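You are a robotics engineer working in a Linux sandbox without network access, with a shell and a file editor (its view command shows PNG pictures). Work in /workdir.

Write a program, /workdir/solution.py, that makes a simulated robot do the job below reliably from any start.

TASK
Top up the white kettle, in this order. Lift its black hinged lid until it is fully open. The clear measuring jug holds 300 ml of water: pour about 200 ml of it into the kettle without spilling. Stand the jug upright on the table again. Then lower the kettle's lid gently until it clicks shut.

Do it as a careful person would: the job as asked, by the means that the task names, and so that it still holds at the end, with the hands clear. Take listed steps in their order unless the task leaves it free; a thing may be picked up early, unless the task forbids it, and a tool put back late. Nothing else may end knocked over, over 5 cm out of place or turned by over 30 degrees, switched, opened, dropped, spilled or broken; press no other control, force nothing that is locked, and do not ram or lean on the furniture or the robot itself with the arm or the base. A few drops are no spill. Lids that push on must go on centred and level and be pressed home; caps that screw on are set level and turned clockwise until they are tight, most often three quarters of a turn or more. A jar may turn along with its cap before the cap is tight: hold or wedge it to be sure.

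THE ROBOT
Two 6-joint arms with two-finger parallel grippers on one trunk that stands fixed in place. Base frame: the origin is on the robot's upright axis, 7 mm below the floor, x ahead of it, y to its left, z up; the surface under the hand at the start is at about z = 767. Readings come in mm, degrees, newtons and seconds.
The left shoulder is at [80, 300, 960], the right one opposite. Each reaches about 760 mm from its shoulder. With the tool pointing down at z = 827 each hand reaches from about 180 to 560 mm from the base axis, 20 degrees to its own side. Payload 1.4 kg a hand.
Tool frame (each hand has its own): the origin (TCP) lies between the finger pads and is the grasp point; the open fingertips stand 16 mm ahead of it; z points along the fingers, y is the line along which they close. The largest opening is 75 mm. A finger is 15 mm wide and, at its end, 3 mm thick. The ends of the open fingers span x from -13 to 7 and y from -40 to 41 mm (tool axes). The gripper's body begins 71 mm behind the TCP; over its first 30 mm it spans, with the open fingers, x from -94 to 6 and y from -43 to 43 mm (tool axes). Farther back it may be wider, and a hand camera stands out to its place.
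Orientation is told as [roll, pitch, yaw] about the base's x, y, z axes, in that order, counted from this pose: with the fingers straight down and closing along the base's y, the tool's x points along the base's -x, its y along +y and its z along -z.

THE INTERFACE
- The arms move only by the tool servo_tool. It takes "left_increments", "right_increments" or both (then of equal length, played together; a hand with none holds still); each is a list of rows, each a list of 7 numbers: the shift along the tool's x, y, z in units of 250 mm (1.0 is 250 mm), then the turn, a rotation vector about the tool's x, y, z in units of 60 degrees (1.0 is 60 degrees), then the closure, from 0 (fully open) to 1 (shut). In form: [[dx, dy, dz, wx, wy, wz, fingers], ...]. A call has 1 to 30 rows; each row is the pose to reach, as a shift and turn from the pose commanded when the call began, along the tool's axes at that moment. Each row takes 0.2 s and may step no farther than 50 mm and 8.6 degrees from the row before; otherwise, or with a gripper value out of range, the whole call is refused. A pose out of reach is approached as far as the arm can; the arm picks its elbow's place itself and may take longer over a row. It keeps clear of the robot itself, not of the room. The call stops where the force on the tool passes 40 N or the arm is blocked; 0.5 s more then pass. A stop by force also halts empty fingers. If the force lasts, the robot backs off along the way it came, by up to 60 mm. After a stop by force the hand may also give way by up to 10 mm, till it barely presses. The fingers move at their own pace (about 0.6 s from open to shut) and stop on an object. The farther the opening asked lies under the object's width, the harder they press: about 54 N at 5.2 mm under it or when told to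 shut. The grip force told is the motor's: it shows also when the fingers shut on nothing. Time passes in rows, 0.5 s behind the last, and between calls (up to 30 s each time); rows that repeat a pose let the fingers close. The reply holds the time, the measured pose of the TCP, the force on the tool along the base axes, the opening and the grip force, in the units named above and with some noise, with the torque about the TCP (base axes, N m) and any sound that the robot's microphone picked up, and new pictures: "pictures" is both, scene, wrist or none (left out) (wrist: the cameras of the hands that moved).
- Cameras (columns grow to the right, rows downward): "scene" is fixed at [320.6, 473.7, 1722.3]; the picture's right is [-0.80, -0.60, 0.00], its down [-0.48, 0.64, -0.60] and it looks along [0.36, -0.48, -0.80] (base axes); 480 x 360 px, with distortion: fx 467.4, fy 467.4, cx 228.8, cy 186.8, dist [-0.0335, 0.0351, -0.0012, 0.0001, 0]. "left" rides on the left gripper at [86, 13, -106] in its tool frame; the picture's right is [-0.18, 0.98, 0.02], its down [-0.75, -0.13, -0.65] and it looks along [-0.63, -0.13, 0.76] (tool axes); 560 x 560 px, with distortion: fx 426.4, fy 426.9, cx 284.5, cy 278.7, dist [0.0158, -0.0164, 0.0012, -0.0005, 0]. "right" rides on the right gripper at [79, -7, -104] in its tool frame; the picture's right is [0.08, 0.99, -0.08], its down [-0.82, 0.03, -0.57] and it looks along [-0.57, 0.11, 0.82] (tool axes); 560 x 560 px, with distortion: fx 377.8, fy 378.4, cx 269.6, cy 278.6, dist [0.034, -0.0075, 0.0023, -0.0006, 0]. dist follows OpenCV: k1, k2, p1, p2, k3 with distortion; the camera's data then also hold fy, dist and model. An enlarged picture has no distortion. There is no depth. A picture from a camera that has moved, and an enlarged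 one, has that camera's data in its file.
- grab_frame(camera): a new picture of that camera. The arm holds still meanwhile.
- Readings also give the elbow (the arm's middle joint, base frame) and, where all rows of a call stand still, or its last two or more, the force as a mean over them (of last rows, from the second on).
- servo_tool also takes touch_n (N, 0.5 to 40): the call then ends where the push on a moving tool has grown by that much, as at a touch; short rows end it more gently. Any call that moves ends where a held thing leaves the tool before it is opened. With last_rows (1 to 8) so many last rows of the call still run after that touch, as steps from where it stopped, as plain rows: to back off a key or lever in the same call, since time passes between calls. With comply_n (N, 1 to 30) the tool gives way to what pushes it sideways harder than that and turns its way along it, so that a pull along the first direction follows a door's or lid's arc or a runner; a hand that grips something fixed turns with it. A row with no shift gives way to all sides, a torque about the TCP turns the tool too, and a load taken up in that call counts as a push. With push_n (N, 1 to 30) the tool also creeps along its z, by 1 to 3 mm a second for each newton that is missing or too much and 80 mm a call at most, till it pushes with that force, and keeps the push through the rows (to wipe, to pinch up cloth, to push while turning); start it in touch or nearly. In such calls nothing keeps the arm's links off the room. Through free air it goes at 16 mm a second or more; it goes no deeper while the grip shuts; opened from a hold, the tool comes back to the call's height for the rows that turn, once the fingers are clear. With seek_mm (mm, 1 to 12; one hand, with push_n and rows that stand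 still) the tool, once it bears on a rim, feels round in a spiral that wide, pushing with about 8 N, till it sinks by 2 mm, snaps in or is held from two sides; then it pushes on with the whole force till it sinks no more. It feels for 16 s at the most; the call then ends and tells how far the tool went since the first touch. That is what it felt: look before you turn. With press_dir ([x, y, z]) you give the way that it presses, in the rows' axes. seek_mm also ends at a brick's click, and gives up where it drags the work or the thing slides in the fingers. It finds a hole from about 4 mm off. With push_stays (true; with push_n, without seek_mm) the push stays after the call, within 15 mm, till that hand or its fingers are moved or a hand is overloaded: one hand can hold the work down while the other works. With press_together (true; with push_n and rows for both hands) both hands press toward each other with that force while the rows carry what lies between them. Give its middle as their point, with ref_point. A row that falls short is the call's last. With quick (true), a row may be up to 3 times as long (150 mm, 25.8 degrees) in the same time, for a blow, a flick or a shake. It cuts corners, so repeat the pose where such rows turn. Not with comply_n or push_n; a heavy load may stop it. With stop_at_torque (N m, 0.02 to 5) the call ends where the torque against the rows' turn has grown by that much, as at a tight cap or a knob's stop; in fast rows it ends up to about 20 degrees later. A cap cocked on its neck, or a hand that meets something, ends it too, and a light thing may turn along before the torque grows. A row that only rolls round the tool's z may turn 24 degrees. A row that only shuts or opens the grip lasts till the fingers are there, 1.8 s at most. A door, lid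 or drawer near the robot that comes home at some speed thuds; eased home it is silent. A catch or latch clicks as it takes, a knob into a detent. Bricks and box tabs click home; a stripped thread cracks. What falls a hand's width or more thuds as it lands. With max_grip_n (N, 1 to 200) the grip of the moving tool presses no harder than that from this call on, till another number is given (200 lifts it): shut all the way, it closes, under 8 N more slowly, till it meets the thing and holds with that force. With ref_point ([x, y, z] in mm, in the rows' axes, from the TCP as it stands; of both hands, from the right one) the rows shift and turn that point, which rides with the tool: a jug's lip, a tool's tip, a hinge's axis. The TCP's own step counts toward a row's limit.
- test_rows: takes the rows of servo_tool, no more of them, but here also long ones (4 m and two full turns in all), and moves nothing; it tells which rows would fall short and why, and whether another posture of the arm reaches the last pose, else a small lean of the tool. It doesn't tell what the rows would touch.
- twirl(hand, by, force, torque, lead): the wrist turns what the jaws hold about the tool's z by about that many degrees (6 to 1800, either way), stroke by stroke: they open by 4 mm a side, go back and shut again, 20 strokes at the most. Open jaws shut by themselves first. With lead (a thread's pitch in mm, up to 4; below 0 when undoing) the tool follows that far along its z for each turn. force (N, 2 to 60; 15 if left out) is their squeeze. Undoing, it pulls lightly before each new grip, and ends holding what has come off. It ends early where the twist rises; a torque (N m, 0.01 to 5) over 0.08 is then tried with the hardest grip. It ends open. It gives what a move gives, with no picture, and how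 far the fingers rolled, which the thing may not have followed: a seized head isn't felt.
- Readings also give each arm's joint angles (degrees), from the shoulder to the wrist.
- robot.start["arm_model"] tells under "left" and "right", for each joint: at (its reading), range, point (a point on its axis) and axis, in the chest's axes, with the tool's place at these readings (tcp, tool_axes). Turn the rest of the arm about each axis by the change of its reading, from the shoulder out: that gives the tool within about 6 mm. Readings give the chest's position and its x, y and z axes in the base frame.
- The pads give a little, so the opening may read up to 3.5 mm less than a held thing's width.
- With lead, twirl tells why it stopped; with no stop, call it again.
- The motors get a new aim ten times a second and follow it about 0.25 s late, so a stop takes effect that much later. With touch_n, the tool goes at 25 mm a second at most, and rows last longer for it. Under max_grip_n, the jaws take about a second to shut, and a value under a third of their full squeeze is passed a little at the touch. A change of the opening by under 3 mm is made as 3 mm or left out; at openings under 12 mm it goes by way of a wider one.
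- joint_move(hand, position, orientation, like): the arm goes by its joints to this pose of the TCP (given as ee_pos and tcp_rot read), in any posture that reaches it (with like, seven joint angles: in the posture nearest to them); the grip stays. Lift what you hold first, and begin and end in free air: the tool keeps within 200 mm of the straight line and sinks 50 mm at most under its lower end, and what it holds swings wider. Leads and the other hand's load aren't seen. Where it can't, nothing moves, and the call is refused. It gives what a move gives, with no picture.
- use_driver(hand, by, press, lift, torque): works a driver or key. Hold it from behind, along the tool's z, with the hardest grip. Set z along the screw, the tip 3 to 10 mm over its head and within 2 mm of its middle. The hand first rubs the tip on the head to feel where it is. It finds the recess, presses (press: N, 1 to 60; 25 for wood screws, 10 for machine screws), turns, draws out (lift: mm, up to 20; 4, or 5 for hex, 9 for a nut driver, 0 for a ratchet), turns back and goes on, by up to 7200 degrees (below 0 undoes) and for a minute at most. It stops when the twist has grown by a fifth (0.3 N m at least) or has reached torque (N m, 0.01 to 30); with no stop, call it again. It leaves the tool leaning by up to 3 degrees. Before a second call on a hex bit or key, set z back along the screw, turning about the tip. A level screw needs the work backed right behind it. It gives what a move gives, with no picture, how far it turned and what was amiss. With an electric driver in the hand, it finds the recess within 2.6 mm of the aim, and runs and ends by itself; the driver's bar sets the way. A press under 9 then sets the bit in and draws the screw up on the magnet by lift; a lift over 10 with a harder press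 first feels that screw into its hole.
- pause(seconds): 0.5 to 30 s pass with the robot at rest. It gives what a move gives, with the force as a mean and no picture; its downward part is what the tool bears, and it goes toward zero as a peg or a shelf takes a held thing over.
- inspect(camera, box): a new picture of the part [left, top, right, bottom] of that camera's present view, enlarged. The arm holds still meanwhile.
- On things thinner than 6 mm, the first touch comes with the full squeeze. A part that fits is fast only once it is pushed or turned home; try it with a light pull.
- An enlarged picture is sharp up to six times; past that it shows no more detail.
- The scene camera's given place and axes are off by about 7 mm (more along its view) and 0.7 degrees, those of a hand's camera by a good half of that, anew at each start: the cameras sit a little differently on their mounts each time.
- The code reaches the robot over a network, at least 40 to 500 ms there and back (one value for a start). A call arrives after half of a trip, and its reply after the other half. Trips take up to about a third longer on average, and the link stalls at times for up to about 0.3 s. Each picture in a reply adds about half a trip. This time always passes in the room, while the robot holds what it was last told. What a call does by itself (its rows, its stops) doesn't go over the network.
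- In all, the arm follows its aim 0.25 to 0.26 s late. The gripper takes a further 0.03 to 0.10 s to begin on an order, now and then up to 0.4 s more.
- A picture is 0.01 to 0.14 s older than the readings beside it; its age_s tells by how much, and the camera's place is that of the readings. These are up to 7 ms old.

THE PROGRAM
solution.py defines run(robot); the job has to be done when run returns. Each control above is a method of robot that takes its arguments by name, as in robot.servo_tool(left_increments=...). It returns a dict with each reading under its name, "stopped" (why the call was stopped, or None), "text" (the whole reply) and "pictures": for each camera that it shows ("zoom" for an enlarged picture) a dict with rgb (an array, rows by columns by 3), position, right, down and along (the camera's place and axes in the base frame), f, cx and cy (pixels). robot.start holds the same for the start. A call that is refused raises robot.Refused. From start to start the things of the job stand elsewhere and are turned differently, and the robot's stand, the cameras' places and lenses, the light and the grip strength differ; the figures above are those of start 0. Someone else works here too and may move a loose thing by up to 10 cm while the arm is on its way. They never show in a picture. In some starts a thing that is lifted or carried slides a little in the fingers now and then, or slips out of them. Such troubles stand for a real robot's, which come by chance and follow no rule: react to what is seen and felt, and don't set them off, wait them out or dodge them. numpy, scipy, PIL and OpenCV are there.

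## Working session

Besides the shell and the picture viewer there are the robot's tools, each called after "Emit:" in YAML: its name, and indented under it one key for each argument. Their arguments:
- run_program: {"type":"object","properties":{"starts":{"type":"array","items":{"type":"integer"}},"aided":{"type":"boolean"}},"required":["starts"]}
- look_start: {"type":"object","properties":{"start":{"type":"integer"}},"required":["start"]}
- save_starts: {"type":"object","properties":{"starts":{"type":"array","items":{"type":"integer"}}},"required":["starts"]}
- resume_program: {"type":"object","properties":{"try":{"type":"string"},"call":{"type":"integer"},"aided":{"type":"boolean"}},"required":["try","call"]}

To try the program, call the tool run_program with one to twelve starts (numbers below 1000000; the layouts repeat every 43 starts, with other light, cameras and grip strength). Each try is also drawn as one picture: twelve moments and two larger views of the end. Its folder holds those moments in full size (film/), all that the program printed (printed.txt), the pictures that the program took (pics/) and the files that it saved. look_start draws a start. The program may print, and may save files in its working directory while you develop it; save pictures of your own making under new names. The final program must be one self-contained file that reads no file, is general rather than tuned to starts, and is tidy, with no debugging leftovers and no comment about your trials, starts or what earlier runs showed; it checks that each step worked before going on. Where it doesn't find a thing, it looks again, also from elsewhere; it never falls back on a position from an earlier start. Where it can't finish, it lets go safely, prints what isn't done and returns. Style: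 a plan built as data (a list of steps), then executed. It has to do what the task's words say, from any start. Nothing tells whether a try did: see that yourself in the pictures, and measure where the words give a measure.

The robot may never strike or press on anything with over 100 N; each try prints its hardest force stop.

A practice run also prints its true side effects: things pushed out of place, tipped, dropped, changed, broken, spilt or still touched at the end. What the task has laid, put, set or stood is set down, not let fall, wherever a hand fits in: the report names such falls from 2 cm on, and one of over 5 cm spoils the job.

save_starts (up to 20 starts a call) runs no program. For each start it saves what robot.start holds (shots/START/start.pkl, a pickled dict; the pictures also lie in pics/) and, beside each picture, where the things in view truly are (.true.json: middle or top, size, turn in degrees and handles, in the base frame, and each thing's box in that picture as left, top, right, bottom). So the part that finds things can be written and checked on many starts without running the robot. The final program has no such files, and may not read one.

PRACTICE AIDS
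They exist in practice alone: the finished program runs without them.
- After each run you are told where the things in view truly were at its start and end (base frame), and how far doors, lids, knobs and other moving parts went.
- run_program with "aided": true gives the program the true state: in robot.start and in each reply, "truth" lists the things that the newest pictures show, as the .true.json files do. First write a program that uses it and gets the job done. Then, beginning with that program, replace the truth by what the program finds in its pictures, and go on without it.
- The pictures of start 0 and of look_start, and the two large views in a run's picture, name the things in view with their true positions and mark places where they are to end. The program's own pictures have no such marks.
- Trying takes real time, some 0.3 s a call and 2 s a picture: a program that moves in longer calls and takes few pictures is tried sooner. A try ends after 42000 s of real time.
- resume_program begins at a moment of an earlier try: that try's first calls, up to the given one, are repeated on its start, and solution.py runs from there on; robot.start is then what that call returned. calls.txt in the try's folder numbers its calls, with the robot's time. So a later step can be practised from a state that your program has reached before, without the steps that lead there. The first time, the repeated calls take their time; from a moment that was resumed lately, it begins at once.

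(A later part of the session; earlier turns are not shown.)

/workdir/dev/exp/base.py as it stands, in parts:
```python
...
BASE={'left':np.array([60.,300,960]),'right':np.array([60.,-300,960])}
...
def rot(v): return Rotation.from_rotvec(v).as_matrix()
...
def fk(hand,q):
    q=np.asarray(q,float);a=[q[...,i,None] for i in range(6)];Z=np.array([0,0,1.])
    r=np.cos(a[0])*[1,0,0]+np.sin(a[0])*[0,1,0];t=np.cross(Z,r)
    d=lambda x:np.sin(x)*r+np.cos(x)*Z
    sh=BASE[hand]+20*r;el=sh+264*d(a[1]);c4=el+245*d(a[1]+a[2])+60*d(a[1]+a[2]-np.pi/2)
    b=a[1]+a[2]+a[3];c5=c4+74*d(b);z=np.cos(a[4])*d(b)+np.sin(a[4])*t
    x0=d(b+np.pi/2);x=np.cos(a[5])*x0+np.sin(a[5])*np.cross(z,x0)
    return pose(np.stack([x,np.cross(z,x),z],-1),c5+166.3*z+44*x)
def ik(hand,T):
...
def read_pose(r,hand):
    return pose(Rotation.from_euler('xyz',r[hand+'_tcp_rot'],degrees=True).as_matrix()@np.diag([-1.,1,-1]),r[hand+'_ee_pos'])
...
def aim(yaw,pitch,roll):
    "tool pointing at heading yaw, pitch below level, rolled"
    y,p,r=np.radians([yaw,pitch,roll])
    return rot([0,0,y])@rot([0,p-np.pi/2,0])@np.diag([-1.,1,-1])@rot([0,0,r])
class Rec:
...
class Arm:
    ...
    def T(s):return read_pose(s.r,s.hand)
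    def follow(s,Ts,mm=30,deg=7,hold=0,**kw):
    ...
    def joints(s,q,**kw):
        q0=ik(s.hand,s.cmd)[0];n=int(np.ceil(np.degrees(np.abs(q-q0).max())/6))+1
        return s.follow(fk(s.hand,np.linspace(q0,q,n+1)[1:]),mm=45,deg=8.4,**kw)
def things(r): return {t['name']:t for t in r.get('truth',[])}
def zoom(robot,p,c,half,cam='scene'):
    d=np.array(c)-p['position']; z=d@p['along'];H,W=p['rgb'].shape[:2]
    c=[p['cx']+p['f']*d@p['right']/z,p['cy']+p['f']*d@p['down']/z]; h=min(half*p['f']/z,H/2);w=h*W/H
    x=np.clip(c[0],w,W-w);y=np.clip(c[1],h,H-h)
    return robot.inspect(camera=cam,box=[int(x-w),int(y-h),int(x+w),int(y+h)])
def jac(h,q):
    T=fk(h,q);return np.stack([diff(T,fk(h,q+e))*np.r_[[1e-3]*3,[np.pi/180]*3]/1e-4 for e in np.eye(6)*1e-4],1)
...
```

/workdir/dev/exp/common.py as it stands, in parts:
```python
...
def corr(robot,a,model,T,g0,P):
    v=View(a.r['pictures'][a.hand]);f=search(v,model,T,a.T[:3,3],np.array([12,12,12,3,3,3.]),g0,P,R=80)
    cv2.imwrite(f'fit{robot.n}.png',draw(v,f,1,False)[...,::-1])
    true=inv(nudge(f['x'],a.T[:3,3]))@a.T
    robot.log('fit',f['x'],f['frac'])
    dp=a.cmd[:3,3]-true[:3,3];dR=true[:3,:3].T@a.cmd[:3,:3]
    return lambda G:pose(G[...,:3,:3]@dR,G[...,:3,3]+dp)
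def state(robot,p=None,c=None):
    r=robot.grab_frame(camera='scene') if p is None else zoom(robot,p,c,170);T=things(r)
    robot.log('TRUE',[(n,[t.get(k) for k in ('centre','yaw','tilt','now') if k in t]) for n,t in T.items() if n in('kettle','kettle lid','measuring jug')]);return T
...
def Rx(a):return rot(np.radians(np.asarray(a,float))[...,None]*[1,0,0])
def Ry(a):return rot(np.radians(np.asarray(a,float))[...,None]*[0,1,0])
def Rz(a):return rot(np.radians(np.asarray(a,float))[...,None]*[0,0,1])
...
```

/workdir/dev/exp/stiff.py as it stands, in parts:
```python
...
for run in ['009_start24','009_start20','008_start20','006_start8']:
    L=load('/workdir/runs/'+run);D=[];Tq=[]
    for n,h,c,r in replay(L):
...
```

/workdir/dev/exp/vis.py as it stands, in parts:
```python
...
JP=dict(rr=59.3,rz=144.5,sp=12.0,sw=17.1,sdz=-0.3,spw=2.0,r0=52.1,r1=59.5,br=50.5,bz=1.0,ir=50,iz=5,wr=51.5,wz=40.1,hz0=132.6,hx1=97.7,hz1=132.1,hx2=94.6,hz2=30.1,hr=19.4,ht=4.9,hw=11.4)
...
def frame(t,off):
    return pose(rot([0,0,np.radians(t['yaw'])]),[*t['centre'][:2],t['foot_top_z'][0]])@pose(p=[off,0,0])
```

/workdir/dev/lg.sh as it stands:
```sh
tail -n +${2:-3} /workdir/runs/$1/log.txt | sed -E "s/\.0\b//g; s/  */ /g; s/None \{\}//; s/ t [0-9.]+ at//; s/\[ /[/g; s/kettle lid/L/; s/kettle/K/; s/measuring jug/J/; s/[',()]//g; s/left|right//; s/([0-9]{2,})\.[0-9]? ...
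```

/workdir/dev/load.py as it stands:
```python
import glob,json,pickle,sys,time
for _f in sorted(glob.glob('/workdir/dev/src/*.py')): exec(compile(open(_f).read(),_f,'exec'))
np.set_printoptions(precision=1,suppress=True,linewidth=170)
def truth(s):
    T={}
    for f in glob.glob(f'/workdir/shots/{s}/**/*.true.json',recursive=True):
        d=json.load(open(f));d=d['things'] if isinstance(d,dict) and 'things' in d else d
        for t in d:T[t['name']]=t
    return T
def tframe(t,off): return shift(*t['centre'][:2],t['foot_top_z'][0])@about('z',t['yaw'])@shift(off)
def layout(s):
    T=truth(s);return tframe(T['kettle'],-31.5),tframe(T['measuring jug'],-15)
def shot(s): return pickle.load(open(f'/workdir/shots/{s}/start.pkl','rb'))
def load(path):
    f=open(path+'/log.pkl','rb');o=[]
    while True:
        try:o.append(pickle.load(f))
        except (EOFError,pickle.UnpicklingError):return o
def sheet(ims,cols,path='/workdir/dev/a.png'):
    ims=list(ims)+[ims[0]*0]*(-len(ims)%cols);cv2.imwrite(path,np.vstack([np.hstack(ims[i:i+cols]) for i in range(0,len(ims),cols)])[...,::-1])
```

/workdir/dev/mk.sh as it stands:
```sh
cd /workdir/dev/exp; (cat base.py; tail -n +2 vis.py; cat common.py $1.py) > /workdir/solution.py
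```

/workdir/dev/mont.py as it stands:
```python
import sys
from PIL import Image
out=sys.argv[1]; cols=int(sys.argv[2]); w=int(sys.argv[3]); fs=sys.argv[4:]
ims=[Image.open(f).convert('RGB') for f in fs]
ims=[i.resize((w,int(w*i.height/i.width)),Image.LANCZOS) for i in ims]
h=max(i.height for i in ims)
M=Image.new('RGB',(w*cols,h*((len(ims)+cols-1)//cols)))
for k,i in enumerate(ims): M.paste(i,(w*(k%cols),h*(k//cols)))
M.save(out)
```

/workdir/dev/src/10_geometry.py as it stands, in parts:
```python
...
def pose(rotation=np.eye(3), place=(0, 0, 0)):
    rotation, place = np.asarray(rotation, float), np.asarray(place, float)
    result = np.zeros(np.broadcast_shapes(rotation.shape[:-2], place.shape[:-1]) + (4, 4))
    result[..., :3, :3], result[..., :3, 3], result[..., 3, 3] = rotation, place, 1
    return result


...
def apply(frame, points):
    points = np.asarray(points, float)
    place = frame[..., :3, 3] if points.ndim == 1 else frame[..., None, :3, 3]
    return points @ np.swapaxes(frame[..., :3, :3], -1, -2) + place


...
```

```bash
cd /workdir/dev/exp; cat >> common.py <<'EOF'
def pinch(az,lean,flip,depth=32):
    R=Rx(lean)@Rz(90*flip)@np.diag([-1.,1,-1])
    P=np.vstack([np.linspace((7,0,-60),(7,0,16),30),np.linspace((-5,0,16),(-55,0,-35),30)])@R.T
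    z=P[:,2].min();depth=min(depth,P[8,2]-z);y=P[P[:,2]<z+depth,1]
    return pose(Rz(az))@pose(Ry(3),[57,0,145])@pose(R,[0,-(y.min()+y.max())/2,-depth-z])
def tipped(K,beta,tilt):
    d=np.interp(tilt,[0,30,50],[125,80,12]);z=np.interp(tilt,[0,30,50,70],[205,245,260,250])
    return pose(Rz(beta+180),apply(K,np.array([-18,0,0.])))@pose(Ry(-tilt),[d,0,z])@pose(p=[71,0,-144])
EOF
cat > e9.py <<'EOF'
def run(robot):
    robot=Rec(robot);r=robot.grab_frame(camera='scene');T=things(r);p=r['pictures']['scene']
    robot.start=robot.pause(seconds=.5)
    K=frame(T['kettle'],-31.5);J=frame(T['measuring jug'],-15);arms={h:Arm(robot,h) for h in BASE}
    for h,a in arms.items():a.r=robot.joint_move(hand=h,position=a.r[h+'_ee_pos'],orientation=a.r[h+'_tcp_rot'])
    arms['right'].joints(ik('right',pose(aim(35,25,0),[400,-260,1150]))[0],pictures='wrist')
    az,lean,flip,beta=-130,-60,-1,60;g=pinch(az,lean,flip);a=arms['left'];a.grip=.45
    a.follow([pose(p=[-40,0,50])@a.cmd]);a.joints(ik('left',pose(p=[0,0,130])@J@g)[0]);a.follow([pose(p=[0,0,65])@J@g],hold=2,pictures='wrist');C=corr(robot,a,jug,J,.01,JP)
    a.follow([C(J@g)],mm=10,hold=2,pictures='wrist');a.grip=1;a.follow([a.cmd],hold=4,pictures='wrist');state(robot,p,J[:3,3]+[0,0,100])
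    a.follow([C(pose(p=[0,0,90])@J@g)],mm=10,hold=3,pictures='wrist');state(robot,p,J[:3,3]+[0,0,150])
    lip=apply(K,np.array([-15,0,265.]));d=Rz(beta)[:,0]
    def P(t):
        q=ik('left',C(tipped(K,beta,t)@g))[0];return fk('left',q+jac('left',q).T@[0,0,5,0,0,0]/[80,80,80,10,10,10])
    a.follow([P(0)],mm=12,deg=3);t0=0
    for t in (45,55,60,64,68,72,40):
        a.follow([P(u) for u in np.linspace(t0,t,6)[1:]],deg=3,hold=15,pictures='wrist');t0=t;state(robot,p,lip-d*40);zoom(robot,robot.grab_frame(camera='right')['pictures']['right'],lip-d*40,130,'right')
    a.follow([P(20),P(0),C(pose(p=[0,0,90])@J@g)],mm=12,deg=3);a.follow([C(J@g)],mm=5,hold=2);a.grip=.45;a.follow([a.cmd],hold=4);a.follow([pose(p=[0,0,70])@a.cmd],pictures='wrist');state(robot,p,J[:3,3]+[0,0,100])
EOF
cd ..; sh mk.sh e9
```

```text
(no output)
```

Emit:
resume_program:
  try: "runs/016_start31"
  call: 46
  aided: true

```text
start 31: the program ran to its end; ended at 163 s after 49 calls; force stops 0; side effects: none; picture: runs/017_start31/film.png
truly, at the start (base frame, mm): kettle lid middle [565.0, 164.0, 968.0], turned to -0.0 degrees (shut 0.0, open 82.0); measuring jug middle [603.0, -32.0, 841.0], turned -168.0 degrees; kettle middle [593.0, 167.0, 867.0], turned 7.0 degrees; tea table top top [714.0, -462.0, 769.0], turned 3.0 degrees; microfibre cloth middle [612.0, -429.0, 772.0], its own corners [[438.0, -269.0, 773.0], [455.0, -592.0, 774.0], [777.0, -582.0, 772.0], [761.0, -259.0, 772.0]], 100% lying open
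truly, at the end (base frame, mm): kettle lid middle [628.0, 171.0, 1025.0], turned to 82.0 degrees (shut 0.0, open 82.0); measuring jug middle [608.0, -38.0, 841.0], turned -157.0 degrees; kettle middle [607.0, 167.0, 867.0], turned 10.0 degrees; tea table top top [714.0, -462.0, 769.0], turned 3.0 degrees; spray bottle trigger middle [938.0, 70.0, 980.0], turned to -0.0 degrees (shut 0.0, open 20.0); spray bottle middle [951.0, 38.0, 895.0], turned -67.0 degrees; sponge middle [911.0, -242.0, 785.0]; kettle base middle [840.0, 349.0, 780.0], turned -136.0 degrees
truly, parts that move: kettle lid turns from 0 (shut) to 82 (open) degrees: -0 at the start, -0 to 82 on the way, 82 at the end; kettle switch turns from 0 (shut) to 14 (open) degrees: 0 at the start, 0 to 0 on the way, 0 at the end; spray bottle trigger turns from 0 (shut) to 20 (open) degrees: -0 at the start, -0 to -0 on the way, -0 at the end
```

```bash
cd /workdir; sh dev/lg.sh 017_start31 5 | cut -c1-130; python dev/mont.py dev/a.png 6 320 $(ls runs/017_start31/pics/*zoom.png | tail -17)
```

```text
[8] fit [-2.1 -2.3 6.2 -1.3 -1.2 0.4] 0.6194594529270188
[9]  [650 13 916] lag [-0.1 -1.9 -2.1 0.3 0.3 -0. ] F [3.5 -3.2 -0.1] gap 41 0 
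[10]  [650 13 916] lag [0. -2.2 -1.3 -0.2 -0.1 -0.5] F [4.2 -2.2 0.7] gap 3.7 49 
[11] TRUE [L [[628 171 1025] 82] J [[609 -46 842] -158 0] K [[607 167 867] 10 0]]
[12]  [638 22 951] lag [-12 7.1 -56 4.3 6.9 -0.1] F [-0.9 0.2 -7] gap 3.7 50 
[13] TRUE [L [[628 171 1025] 82] J [[589 -29 873] -158 8] K [[607 167 867] 10 0]]
[14]  [446 48 968] lag [-11 6.9 -39 5.2 6.9 -2.2] F [-1.3 5.2 -7.6] gap 3.7 50 
[15]  [495 131 1055] lag [-12 11 -29 4.9 5.1 0.4] F [-5.4 1.4 -7.3] gap 3.7 50 
[16]  [495 131 1055] lag [-12 11 -29 4.9 5.1 0.4] F [-5.5 1 -8.1] gap 4.1 49 
[17] TRUE [L [[628 171 1025] 82] J [[490 36 1023] -107 36] K [[607 167 867] 10 0]]
[20]  [504 147 1062 ] lag [-9.9 11 -27 5.2 3.9 0.2] F [-2.9 0.6 -5.3] gap 4.1 50 
[21] TRUE [L [[628 171 1025] 82] J [[497 48 1043] -106 45] K [[607 167 867] 10 0]]
[24]  [505 149 1059] lag [-8. 11 -29 5.5 3.7 0.5] F [-5.2 0.5 -7.7] gap 4.1 49 
[25] TRUE [L [[628 171 1025] 82] J [[498 48 1047] -105 50] K [[607 167 867] 10 0]]
[28]  [506 150 1060] lag [-6.5 11 -26 5.6 3.4 0.8] F [-1.9 0.2 -4.5] gap 4.1 50 
[29] TRUE [L [[628 171 1025] 82] J [[500 49 1054] -103 54] K [[607 167 867] 10 0]]
[32]  [506 151 1058] lag [-5.8 11 -28 5.6 3.4 0.7] F [-5.5 1.1 -7] gap 4.1 50 
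[33] TRUE [L [[628 171 1025] 82] J [[500 50 1058] -101 58] K [[607 167 867] 10 0]]
[36]  [507 152 1058] lag [-4.3 11 -27 5.7 3. 1.1] F [-4.6 -0.6 -7.6] gap 3.7 50 
[37] TRUE [L [[628 171 1025] 82] J [[502 51 1064] -99 62] K [[607 167 867] 10 0]]
[40]  [489 115 1044] lag [-10 10 -35 5.1 6.1 -0.3] F [4.8 -2.4 -1.6] gap 3.7 50 
[41] TRUE [L [[628 171 1025] 82] J [[485 24 1004] -108 32] K [[607 167 867] 10 0]]
[44]  [626 24 971] lag [-12 7.5 -36 3.8 5.1 0.4] F [-10 4.5 -5.6] gap 3.7 49 
[45]  [638 22 971] lag [-12 7.1 -36 3.8 5.2 0.4] F [-5.4 1.1 -4.5] gap 3.7 50 
[46]  [646 18 918] lag [-4.1 3.3 0.6 1.3 0.9 0.1] F [-0.3 1 1.3] gap 3.4 50 
[47]  [649 17 922] lag [-1.6 1.9 4.2 0.7 -0. 0.2] F [-1.8 0.4 1] gap 41 0 
[48]  [650 16 972] lag [0.2 0.9 -15 1. 0.7 0.1] F [3.4 -2 -2.7] gap 41 0.2 
[49] TRUE [L [[628 171 1025] 82] J [[608 -38 841] -157 0] K [[607 167 867] 10 0]]
```

View /workdir/dev/a.png

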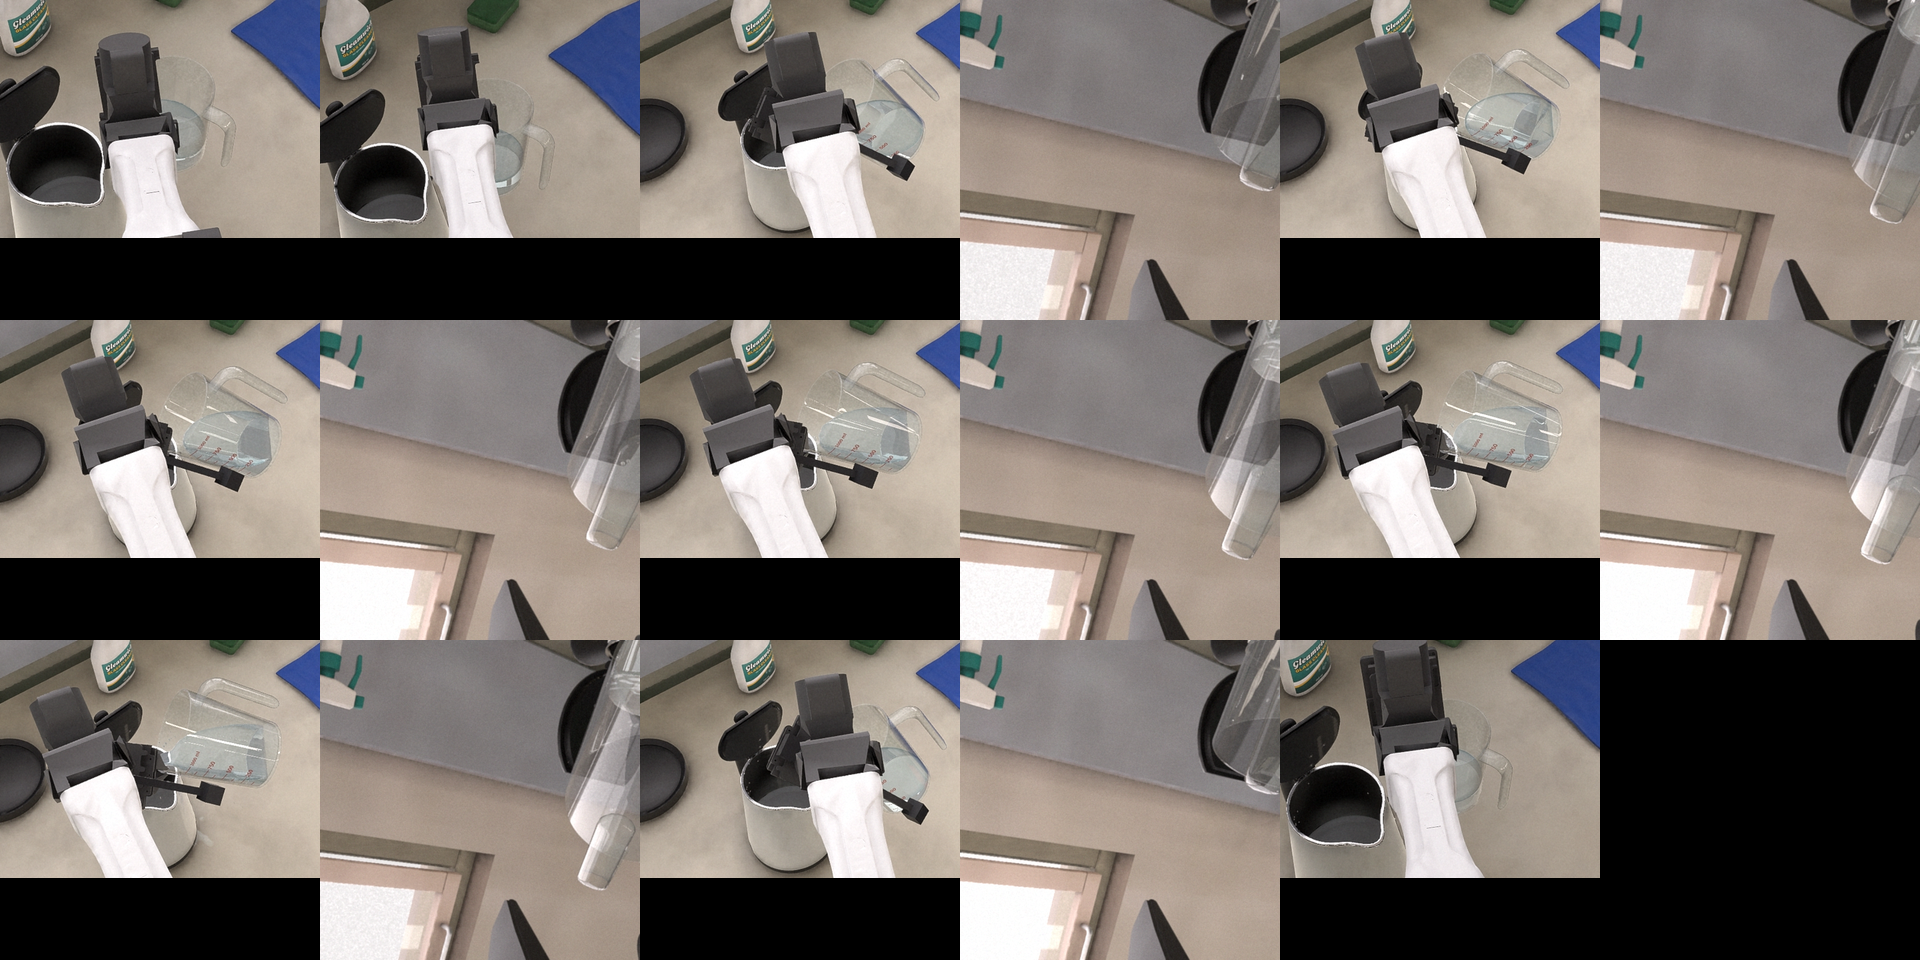

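```bash
cd /workdir; ls runs/017_start31/pics/*left.png | tr '\n' ' '; P=runs/017_start31/pics; python dev/mont.py dev/a.png 3 560 $P/054_left.png $P/058_left.png $P/062_left.png $P/082_left.png $P/083_zoom.png $P/094_left.png
```

```text
runs/017_start31/pics/067_left.png runs/017_start31/pics/069_left.png runs/017_start31/pics/070_left.png runs/017_start31/pics/072_left.png runs/017_start31/pics/078_left.png runs/017_start31/pics/082_left.png runs/017_start31/pics/087_left.png runs/017_start31/pics/091_left.png runs/017_start31/pics/096_left.png runs/017_start31/pics/100_left.png runs/017_start31/pics/105_left.png runs/017_start31/pics/115_left.png Traceback (most recent call last):
  File "/workdir/dev/mont.py", line 4, in <module>
    ims=[Image.open(f).convert('RGB') for f in fs]
         ~~~~~~~~~~^^^
    fp = builtins.open(filename, "rb")
FileNotFoundError: [Errno 2] No such file or directory: 'runs/017_start31/pics/054_left.png'
```

View /workdir/dev/a.png

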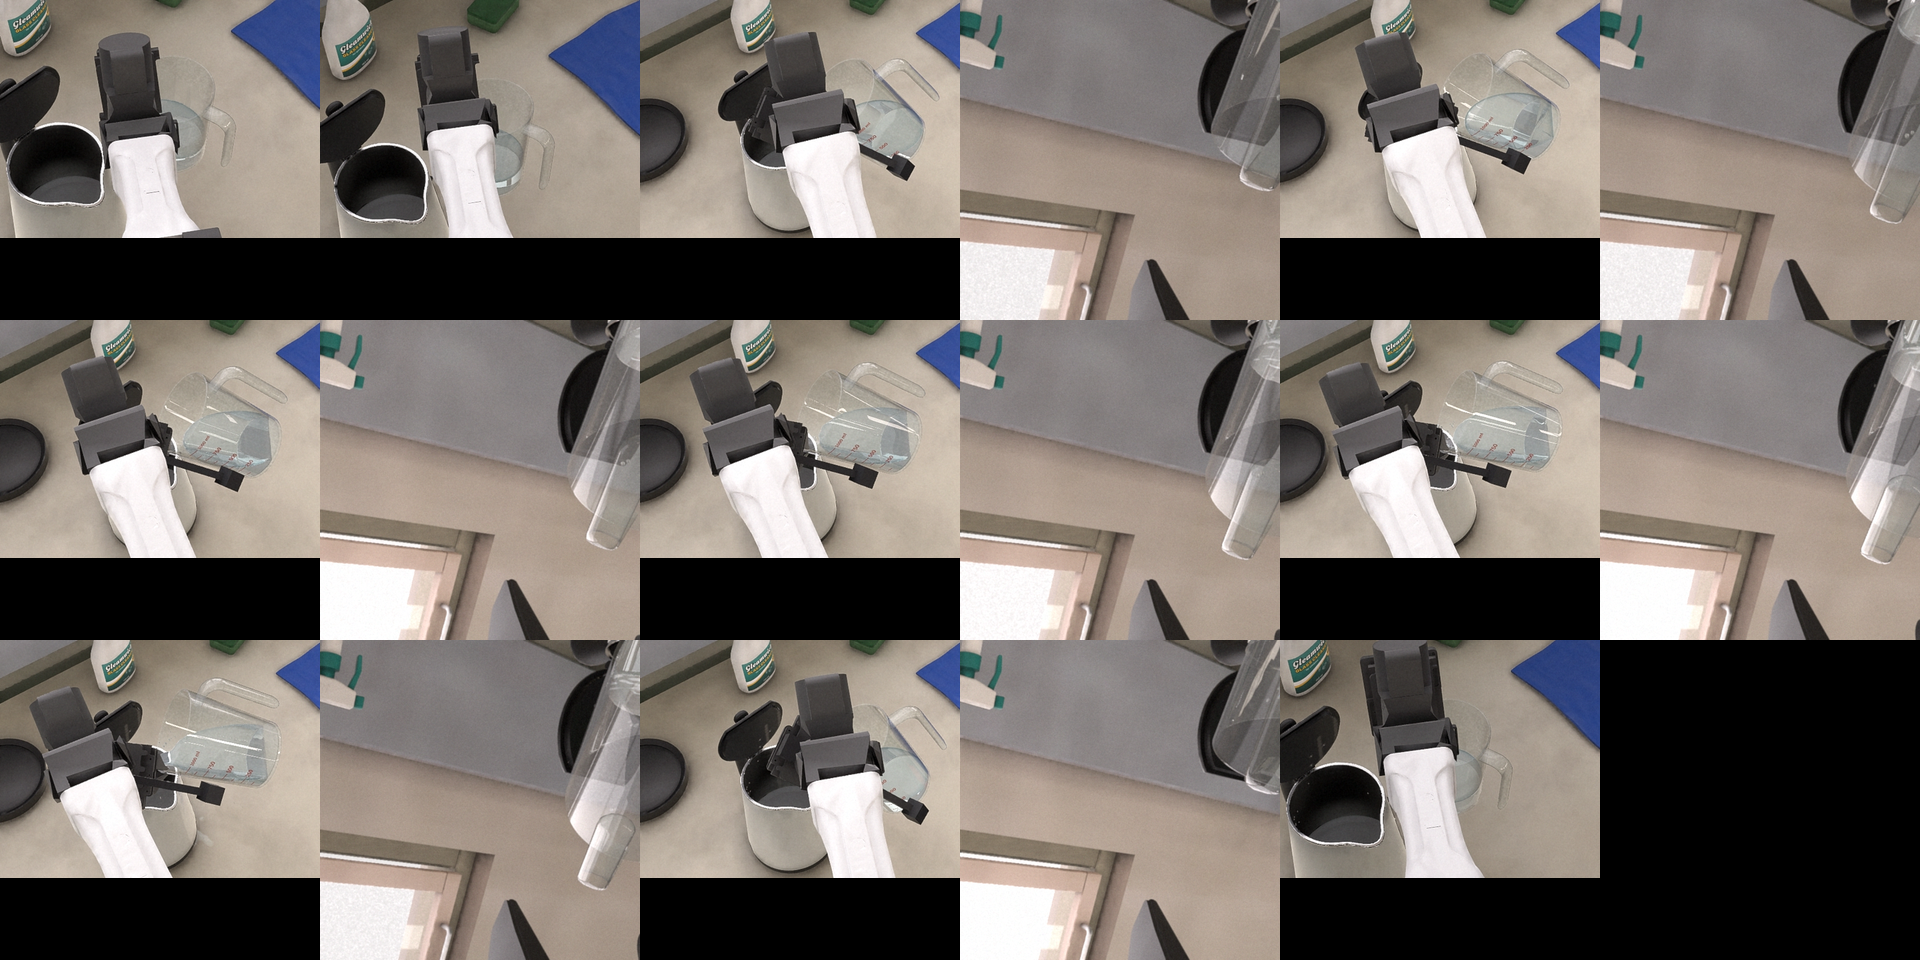

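```bash
cd /workdir; P=runs/017_start31/pics; python dev/mont.py dev/a.png 3 500 $P/067_left.png $P/072_left.png $P/078_left.png $P/100_left.png $P/101_zoom.png $P/115_left.png; python - <<'EOF'
import sys;sys.path.insert(0,'dev')
from load import *
L=load('runs/017_start31')
print([ (t['name'],{k:v for k,v in t.items() if k not in('name',)}) for t in L[37][2]['truth'] if 'jug' in t['name'] or 'water' in t['name']])
print(L[36][2]['text'][-500:])
EOF
```

```text
[('measuring jug', {'centre': [502.0, 51.0, 1064.0], 'size': [173.0, 120.0, 145.0], 'yaw': -99.0, 'tilt': 62, 'foot_top_z': [944.0, 1184.0], 'handles': [[499.0, 17.0, 1137.0]]})]
01.9]
right_ee_pos: [398.0, -260.2, 1152.2]
right_tcp_rot: [-1.2, -65.0, 36.2]
right_ft_force: [0.7, 0.2, 3.4]
right_mean force: [-0.09, 0.46, 1.88]
right_torque: [-0.05, 0.07, -0.03]
right_finger_gap: 75.1
right_finger_force: 0.0
right_joint angles: [-8.8, -18.8, 0.0, 101.0, 40.5, 51.2, -22.5]
right_elbow: [-4.1, -289.9, 1209.8]
left joints allow a turn about the tool's z of: [180.0, -50.0]
chest position: [0.3, -0.1, 959.9]
chest axes: [[1.0, 0.0, -0.0001], [0.0, 1.0, 0.0], [0.0001, 0.0, 1.0]]Traceback (most recent call last):
  File "/workdir/dev/mont.py", line 4, in <module>
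    ims=[Image.open(f).convert('RGB') for f in fs]
         ~~~~~~~~~~^^^
    fp = builtins.open(filename, "rb")
FileNotFoundError: [Errno 2] No such file or directory: 'runs/017_start31/pics/101_zoom.png'
```

View /workdir/dev/a.png

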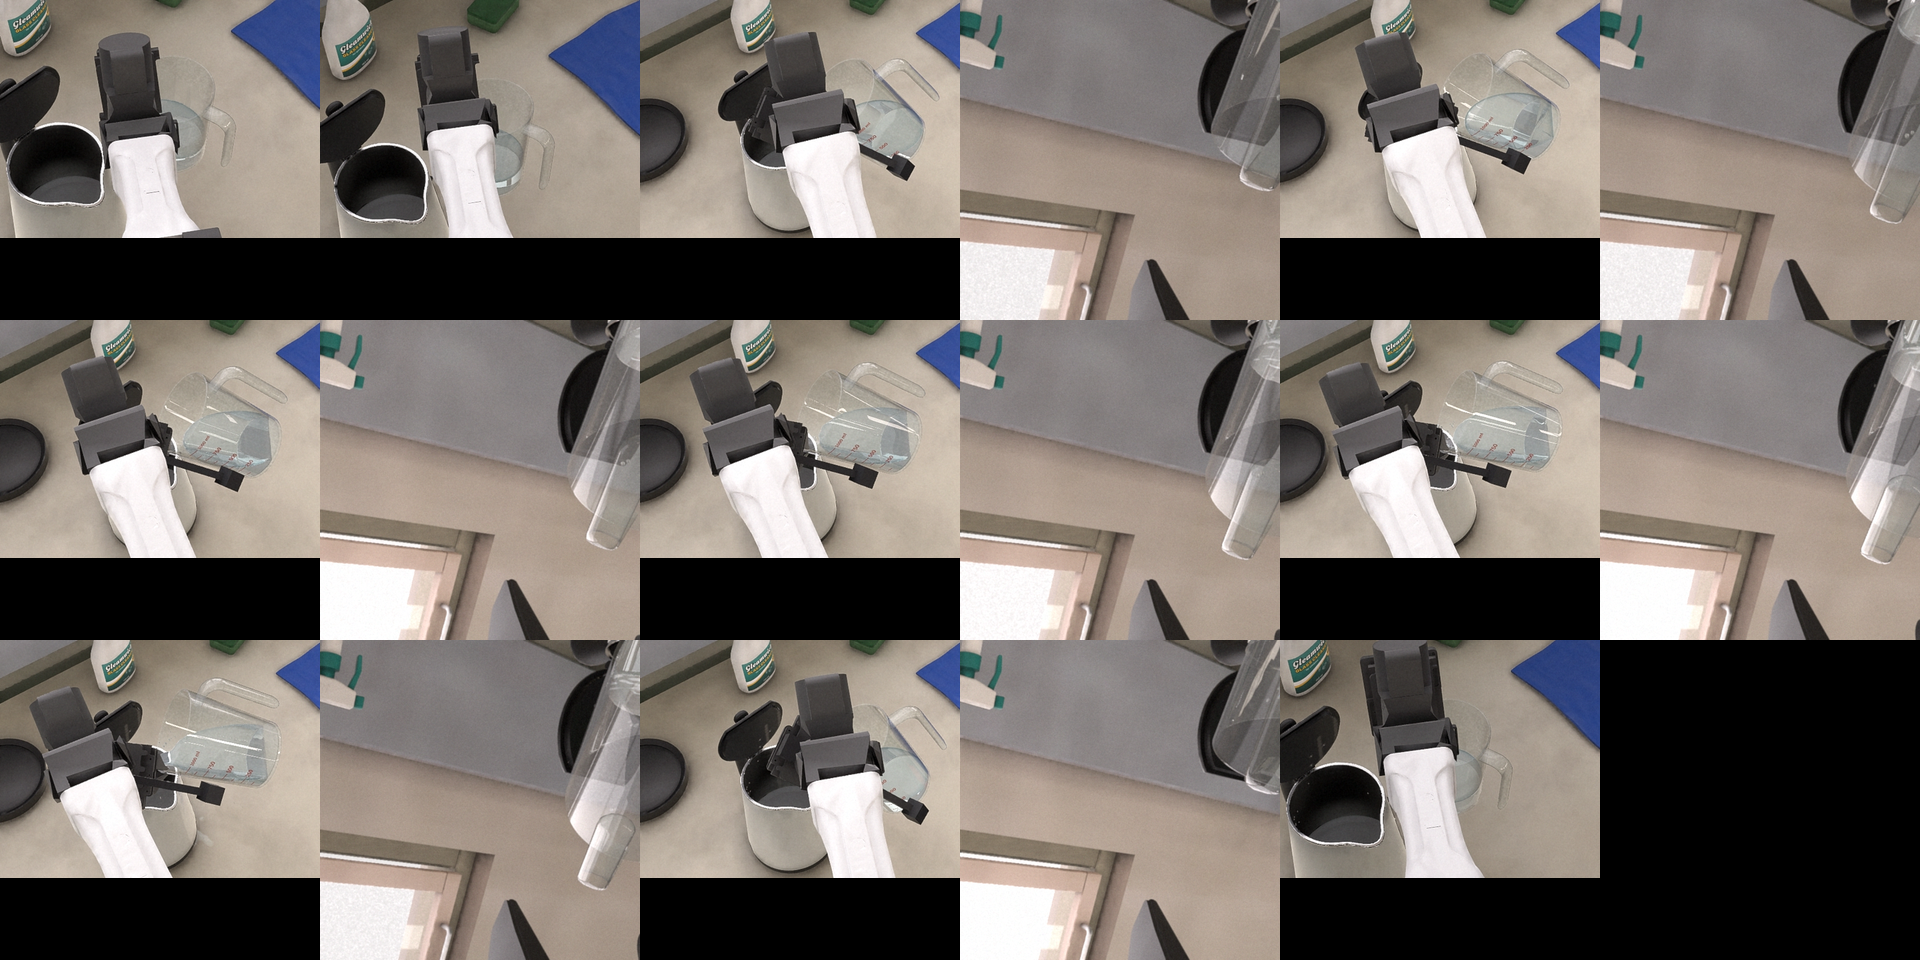

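```bash
cd /workdir; cat > dev/pic.py <<'EOF'
from load import *
L=load('/workdir/runs/'+sys.argv[1]);cols,w=int(sys.argv[2]),int(sys.argv[3]);ims=[]
for n in sys.argv[4:]:
    for p in L[int(n)][2]['pictures'].values():
        im=p['rgb'];k=w/max(im.shape);im=cv2.resize(im,None,fx=k,fy=k,interpolation=cv2.INTER_AREA if k<1 else cv2.INTER_CUBIC);o=np.zeros((w,w,3),'u1');o[:im.shape[0],:im.shape[1]]=im;cv2.putText(o,n,(3,14),0,.5,(255,255,0));ims.append(o)
sheet(ims,cols)
EOF
cd dev; python pic.py 017_start31 3 480 8 12 16 36 37 48
```

```text
(no output)
```

View /workdir/dev/a.png

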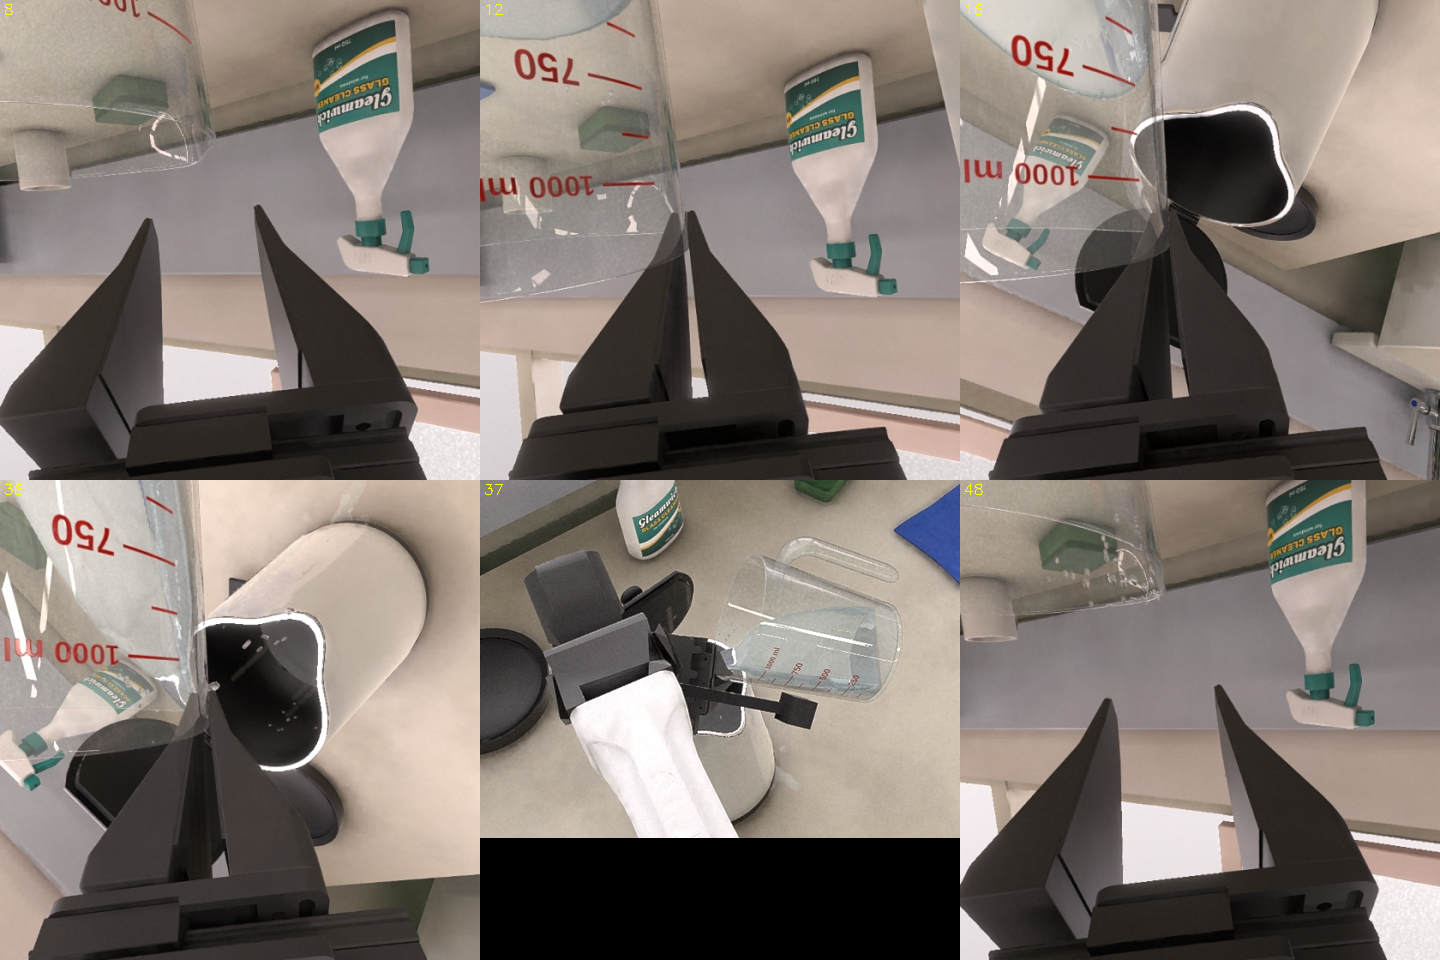

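```bash
cd /workdir/dev/exp; cat > t.py <<'EOF'
from base import *
import glob
for d in sorted(glob.glob('/workdir/runs/006_*'))+sorted(glob.glob('/workdir/runs/007_*')):
    L=load(d);cmd={h:read_pose(L[0][2],h) for h in BASE};D={h:[] for h in BASE}
    for k,a,r in L:
        if k!='servo_tool':continue
        for h in BASE:
            if h+'_increments' in a:
                x=np.array(a[h+'_increments']);T=cmd[h]@pose(rot(np.radians(x[:,3:6]*60)),x[:,:3]*250);Q=np.degrees(ik(h,np.r_[[cmd[h]],T])[0]);cmd[h]=T[-1]
                f=np.array([.7,.7,.7,.7,.7,.7]);p=Q[0].copy()
                for q in Q:p=np.clip(p,q-f,q+f)
                D[h].append(((Q[-1]-p)/f,Q[-1]-np.degrees(ik(h,read_pose(r,h))[0])))
    for h in BASE:
        S,E=map(np.array,zip(*D[h]))
        print(d[-7:],h[0],' | '.join('%5.2f %5.2f ±%.2f'%(np.median(E[S[:,j]>.99,j]),np.median(E[S[:,j]<-.99,j]),max(np.std(E[S[:,j]>.99,j]),np.std(E[S[:,j]<-.99,j]))) for j in range(6)))
EOF
python t.py 2>/dev/null
```

```text
start20 l  0.07 -0.03 ±0.32 |  0.27 -0.19 ±0.11 |  0.31 -0.59 ±0.26 |  0.33 -0.12 ±0.23 |  0.38 -0.34 ±0.29 |  0.13 -0.38 ±0.39
start20 r -0.17 -0.23 ±0.45 |  0.36 -0.28 ±0.13 |  0.34 -0.27 ±0.25 |  0.16 -0.53 ±0.16 |  0.07 -0.52 ±0.23 |  0.28 -0.32 ±0.25
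start24 l  0.09 -0.07 ±0.11 |  0.49 -0.44 ±0.22 |  0.36 -0.53 ±0.21 |  0.53 -0.52 ±0.28 |  0.27 -0.45 ±0.17 |  0.26 -0.24 ±0.12
start24 r  0.27 -0.15 ±0.20 |  0.39 -0.19 ±0.24 |  0.45 -0.49 ±0.24 |  0.31 -0.52 ±0.20 |  0.19 -0.50 ±0.21 |  0.37 -0.17 ±0.28
_start3 l  0.23 -0.31 ±0.37 |  0.39 -0.29 ±0.32 |  0.17 -0.26 ±0.58 |  0.16 -0.29 ±0.29 |  0.59 -0.34 ±0.17 |  0.30 -0.24 ±0.11
_start3 r  0.42 -0.00 ±0.32 |  0.17 -0.39 ±0.24 |  0.79 -0.26 ±0.29 |  0.05 -0.45 ±0.29 |  0.14 -0.55 ±0.03 |  0.59  0.03 ±0.16
start40 l  0.37 -0.17 ±0.17 |  0.78 -0.12 ±0.13 |  0.38 -0.79 ±0.33 |  0.35 -0.36 ±0.23 |  0.37 -0.58 ±0.13 |  0.46 -0.44 ±0.30
start40 r  0.23 -0.73 ±0.17 |  0.30 -0.09 ±0.25 |  0.09 -0.62 ±0.27 |  0.56 -0.36 ±0.17 |  0.67 -0.37 ±0.36 |  0.27 -0.53 ±0.45
start59 l  0.82 -0.24 ±0.67 |  0.60 -0.17 ±0.20 |  0.45 -0.81 ±0.33 |  0.56 -0.51 ±0.32 |  0.35 -0.22 ±0.58 |  0.37 -0.22 ±0.54
start59 r  0.33 -0.04 ±0.21 |  0.47 -0.09 ±0.19 |  0.36 -0.54 ±0.25 |  0.23 -0.38 ±0.27 |  0.05 -0.16 ±0.30 |  0.42 -0.36 ±0.36
_start8 l  0.30 -0.29 ±0.10 |  0.70 -0.05 ±0.40 |  0.30 -1.10 ±0.21 |  0.83 -0.48 ±0.24 |  0.49 -0.44 ±0.19 |  0.36 -0.46 ±0.21
_start8 r  0.09 -0.11 ±0.47 |  0.58 -0.50 ±0.16 | -0.07 -0.63 ±0.21 |  0.25 -0.21 ±0.12 |  0.33 -0.57 ±0.34 |  0.56 -0.25 ±0.38
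_start0 l   nan  0.34 ±nan |   nan -0.29 ±nan |  0.27 -0.72 ±0.00 |  0.29 -0.38 ±0.00 |   nan   nan ±nan |  0.66   nan ±0.00
_start0 r  0.16 -0.19 ±0.55 |  0.70 -0.48 ±1.20 |  0.55 -0.55 ±2.81 |  0.36 -0.34 ±1.59 |  0.22 -0.37 ±0.63 |  0.25 -0.76 ±0.35
_start9 l   nan -0.09 ±nan |   nan  0.23 ±nan | -0.13 -2.19 ±0.00 |  1.17 -0.15 ±0.00 |   nan   nan ±nan |  0.33   nan ±0.00
_start9 r  0.32 -0.19 ±0.41 |  0.58 -0.21 ±0.41 |  0.37 -0.36 ±0.93 |  0.43 -0.19 ±0.54 |  0.76 -0.67 ±0.11 |  0.43 -0.37 ±0.15
```

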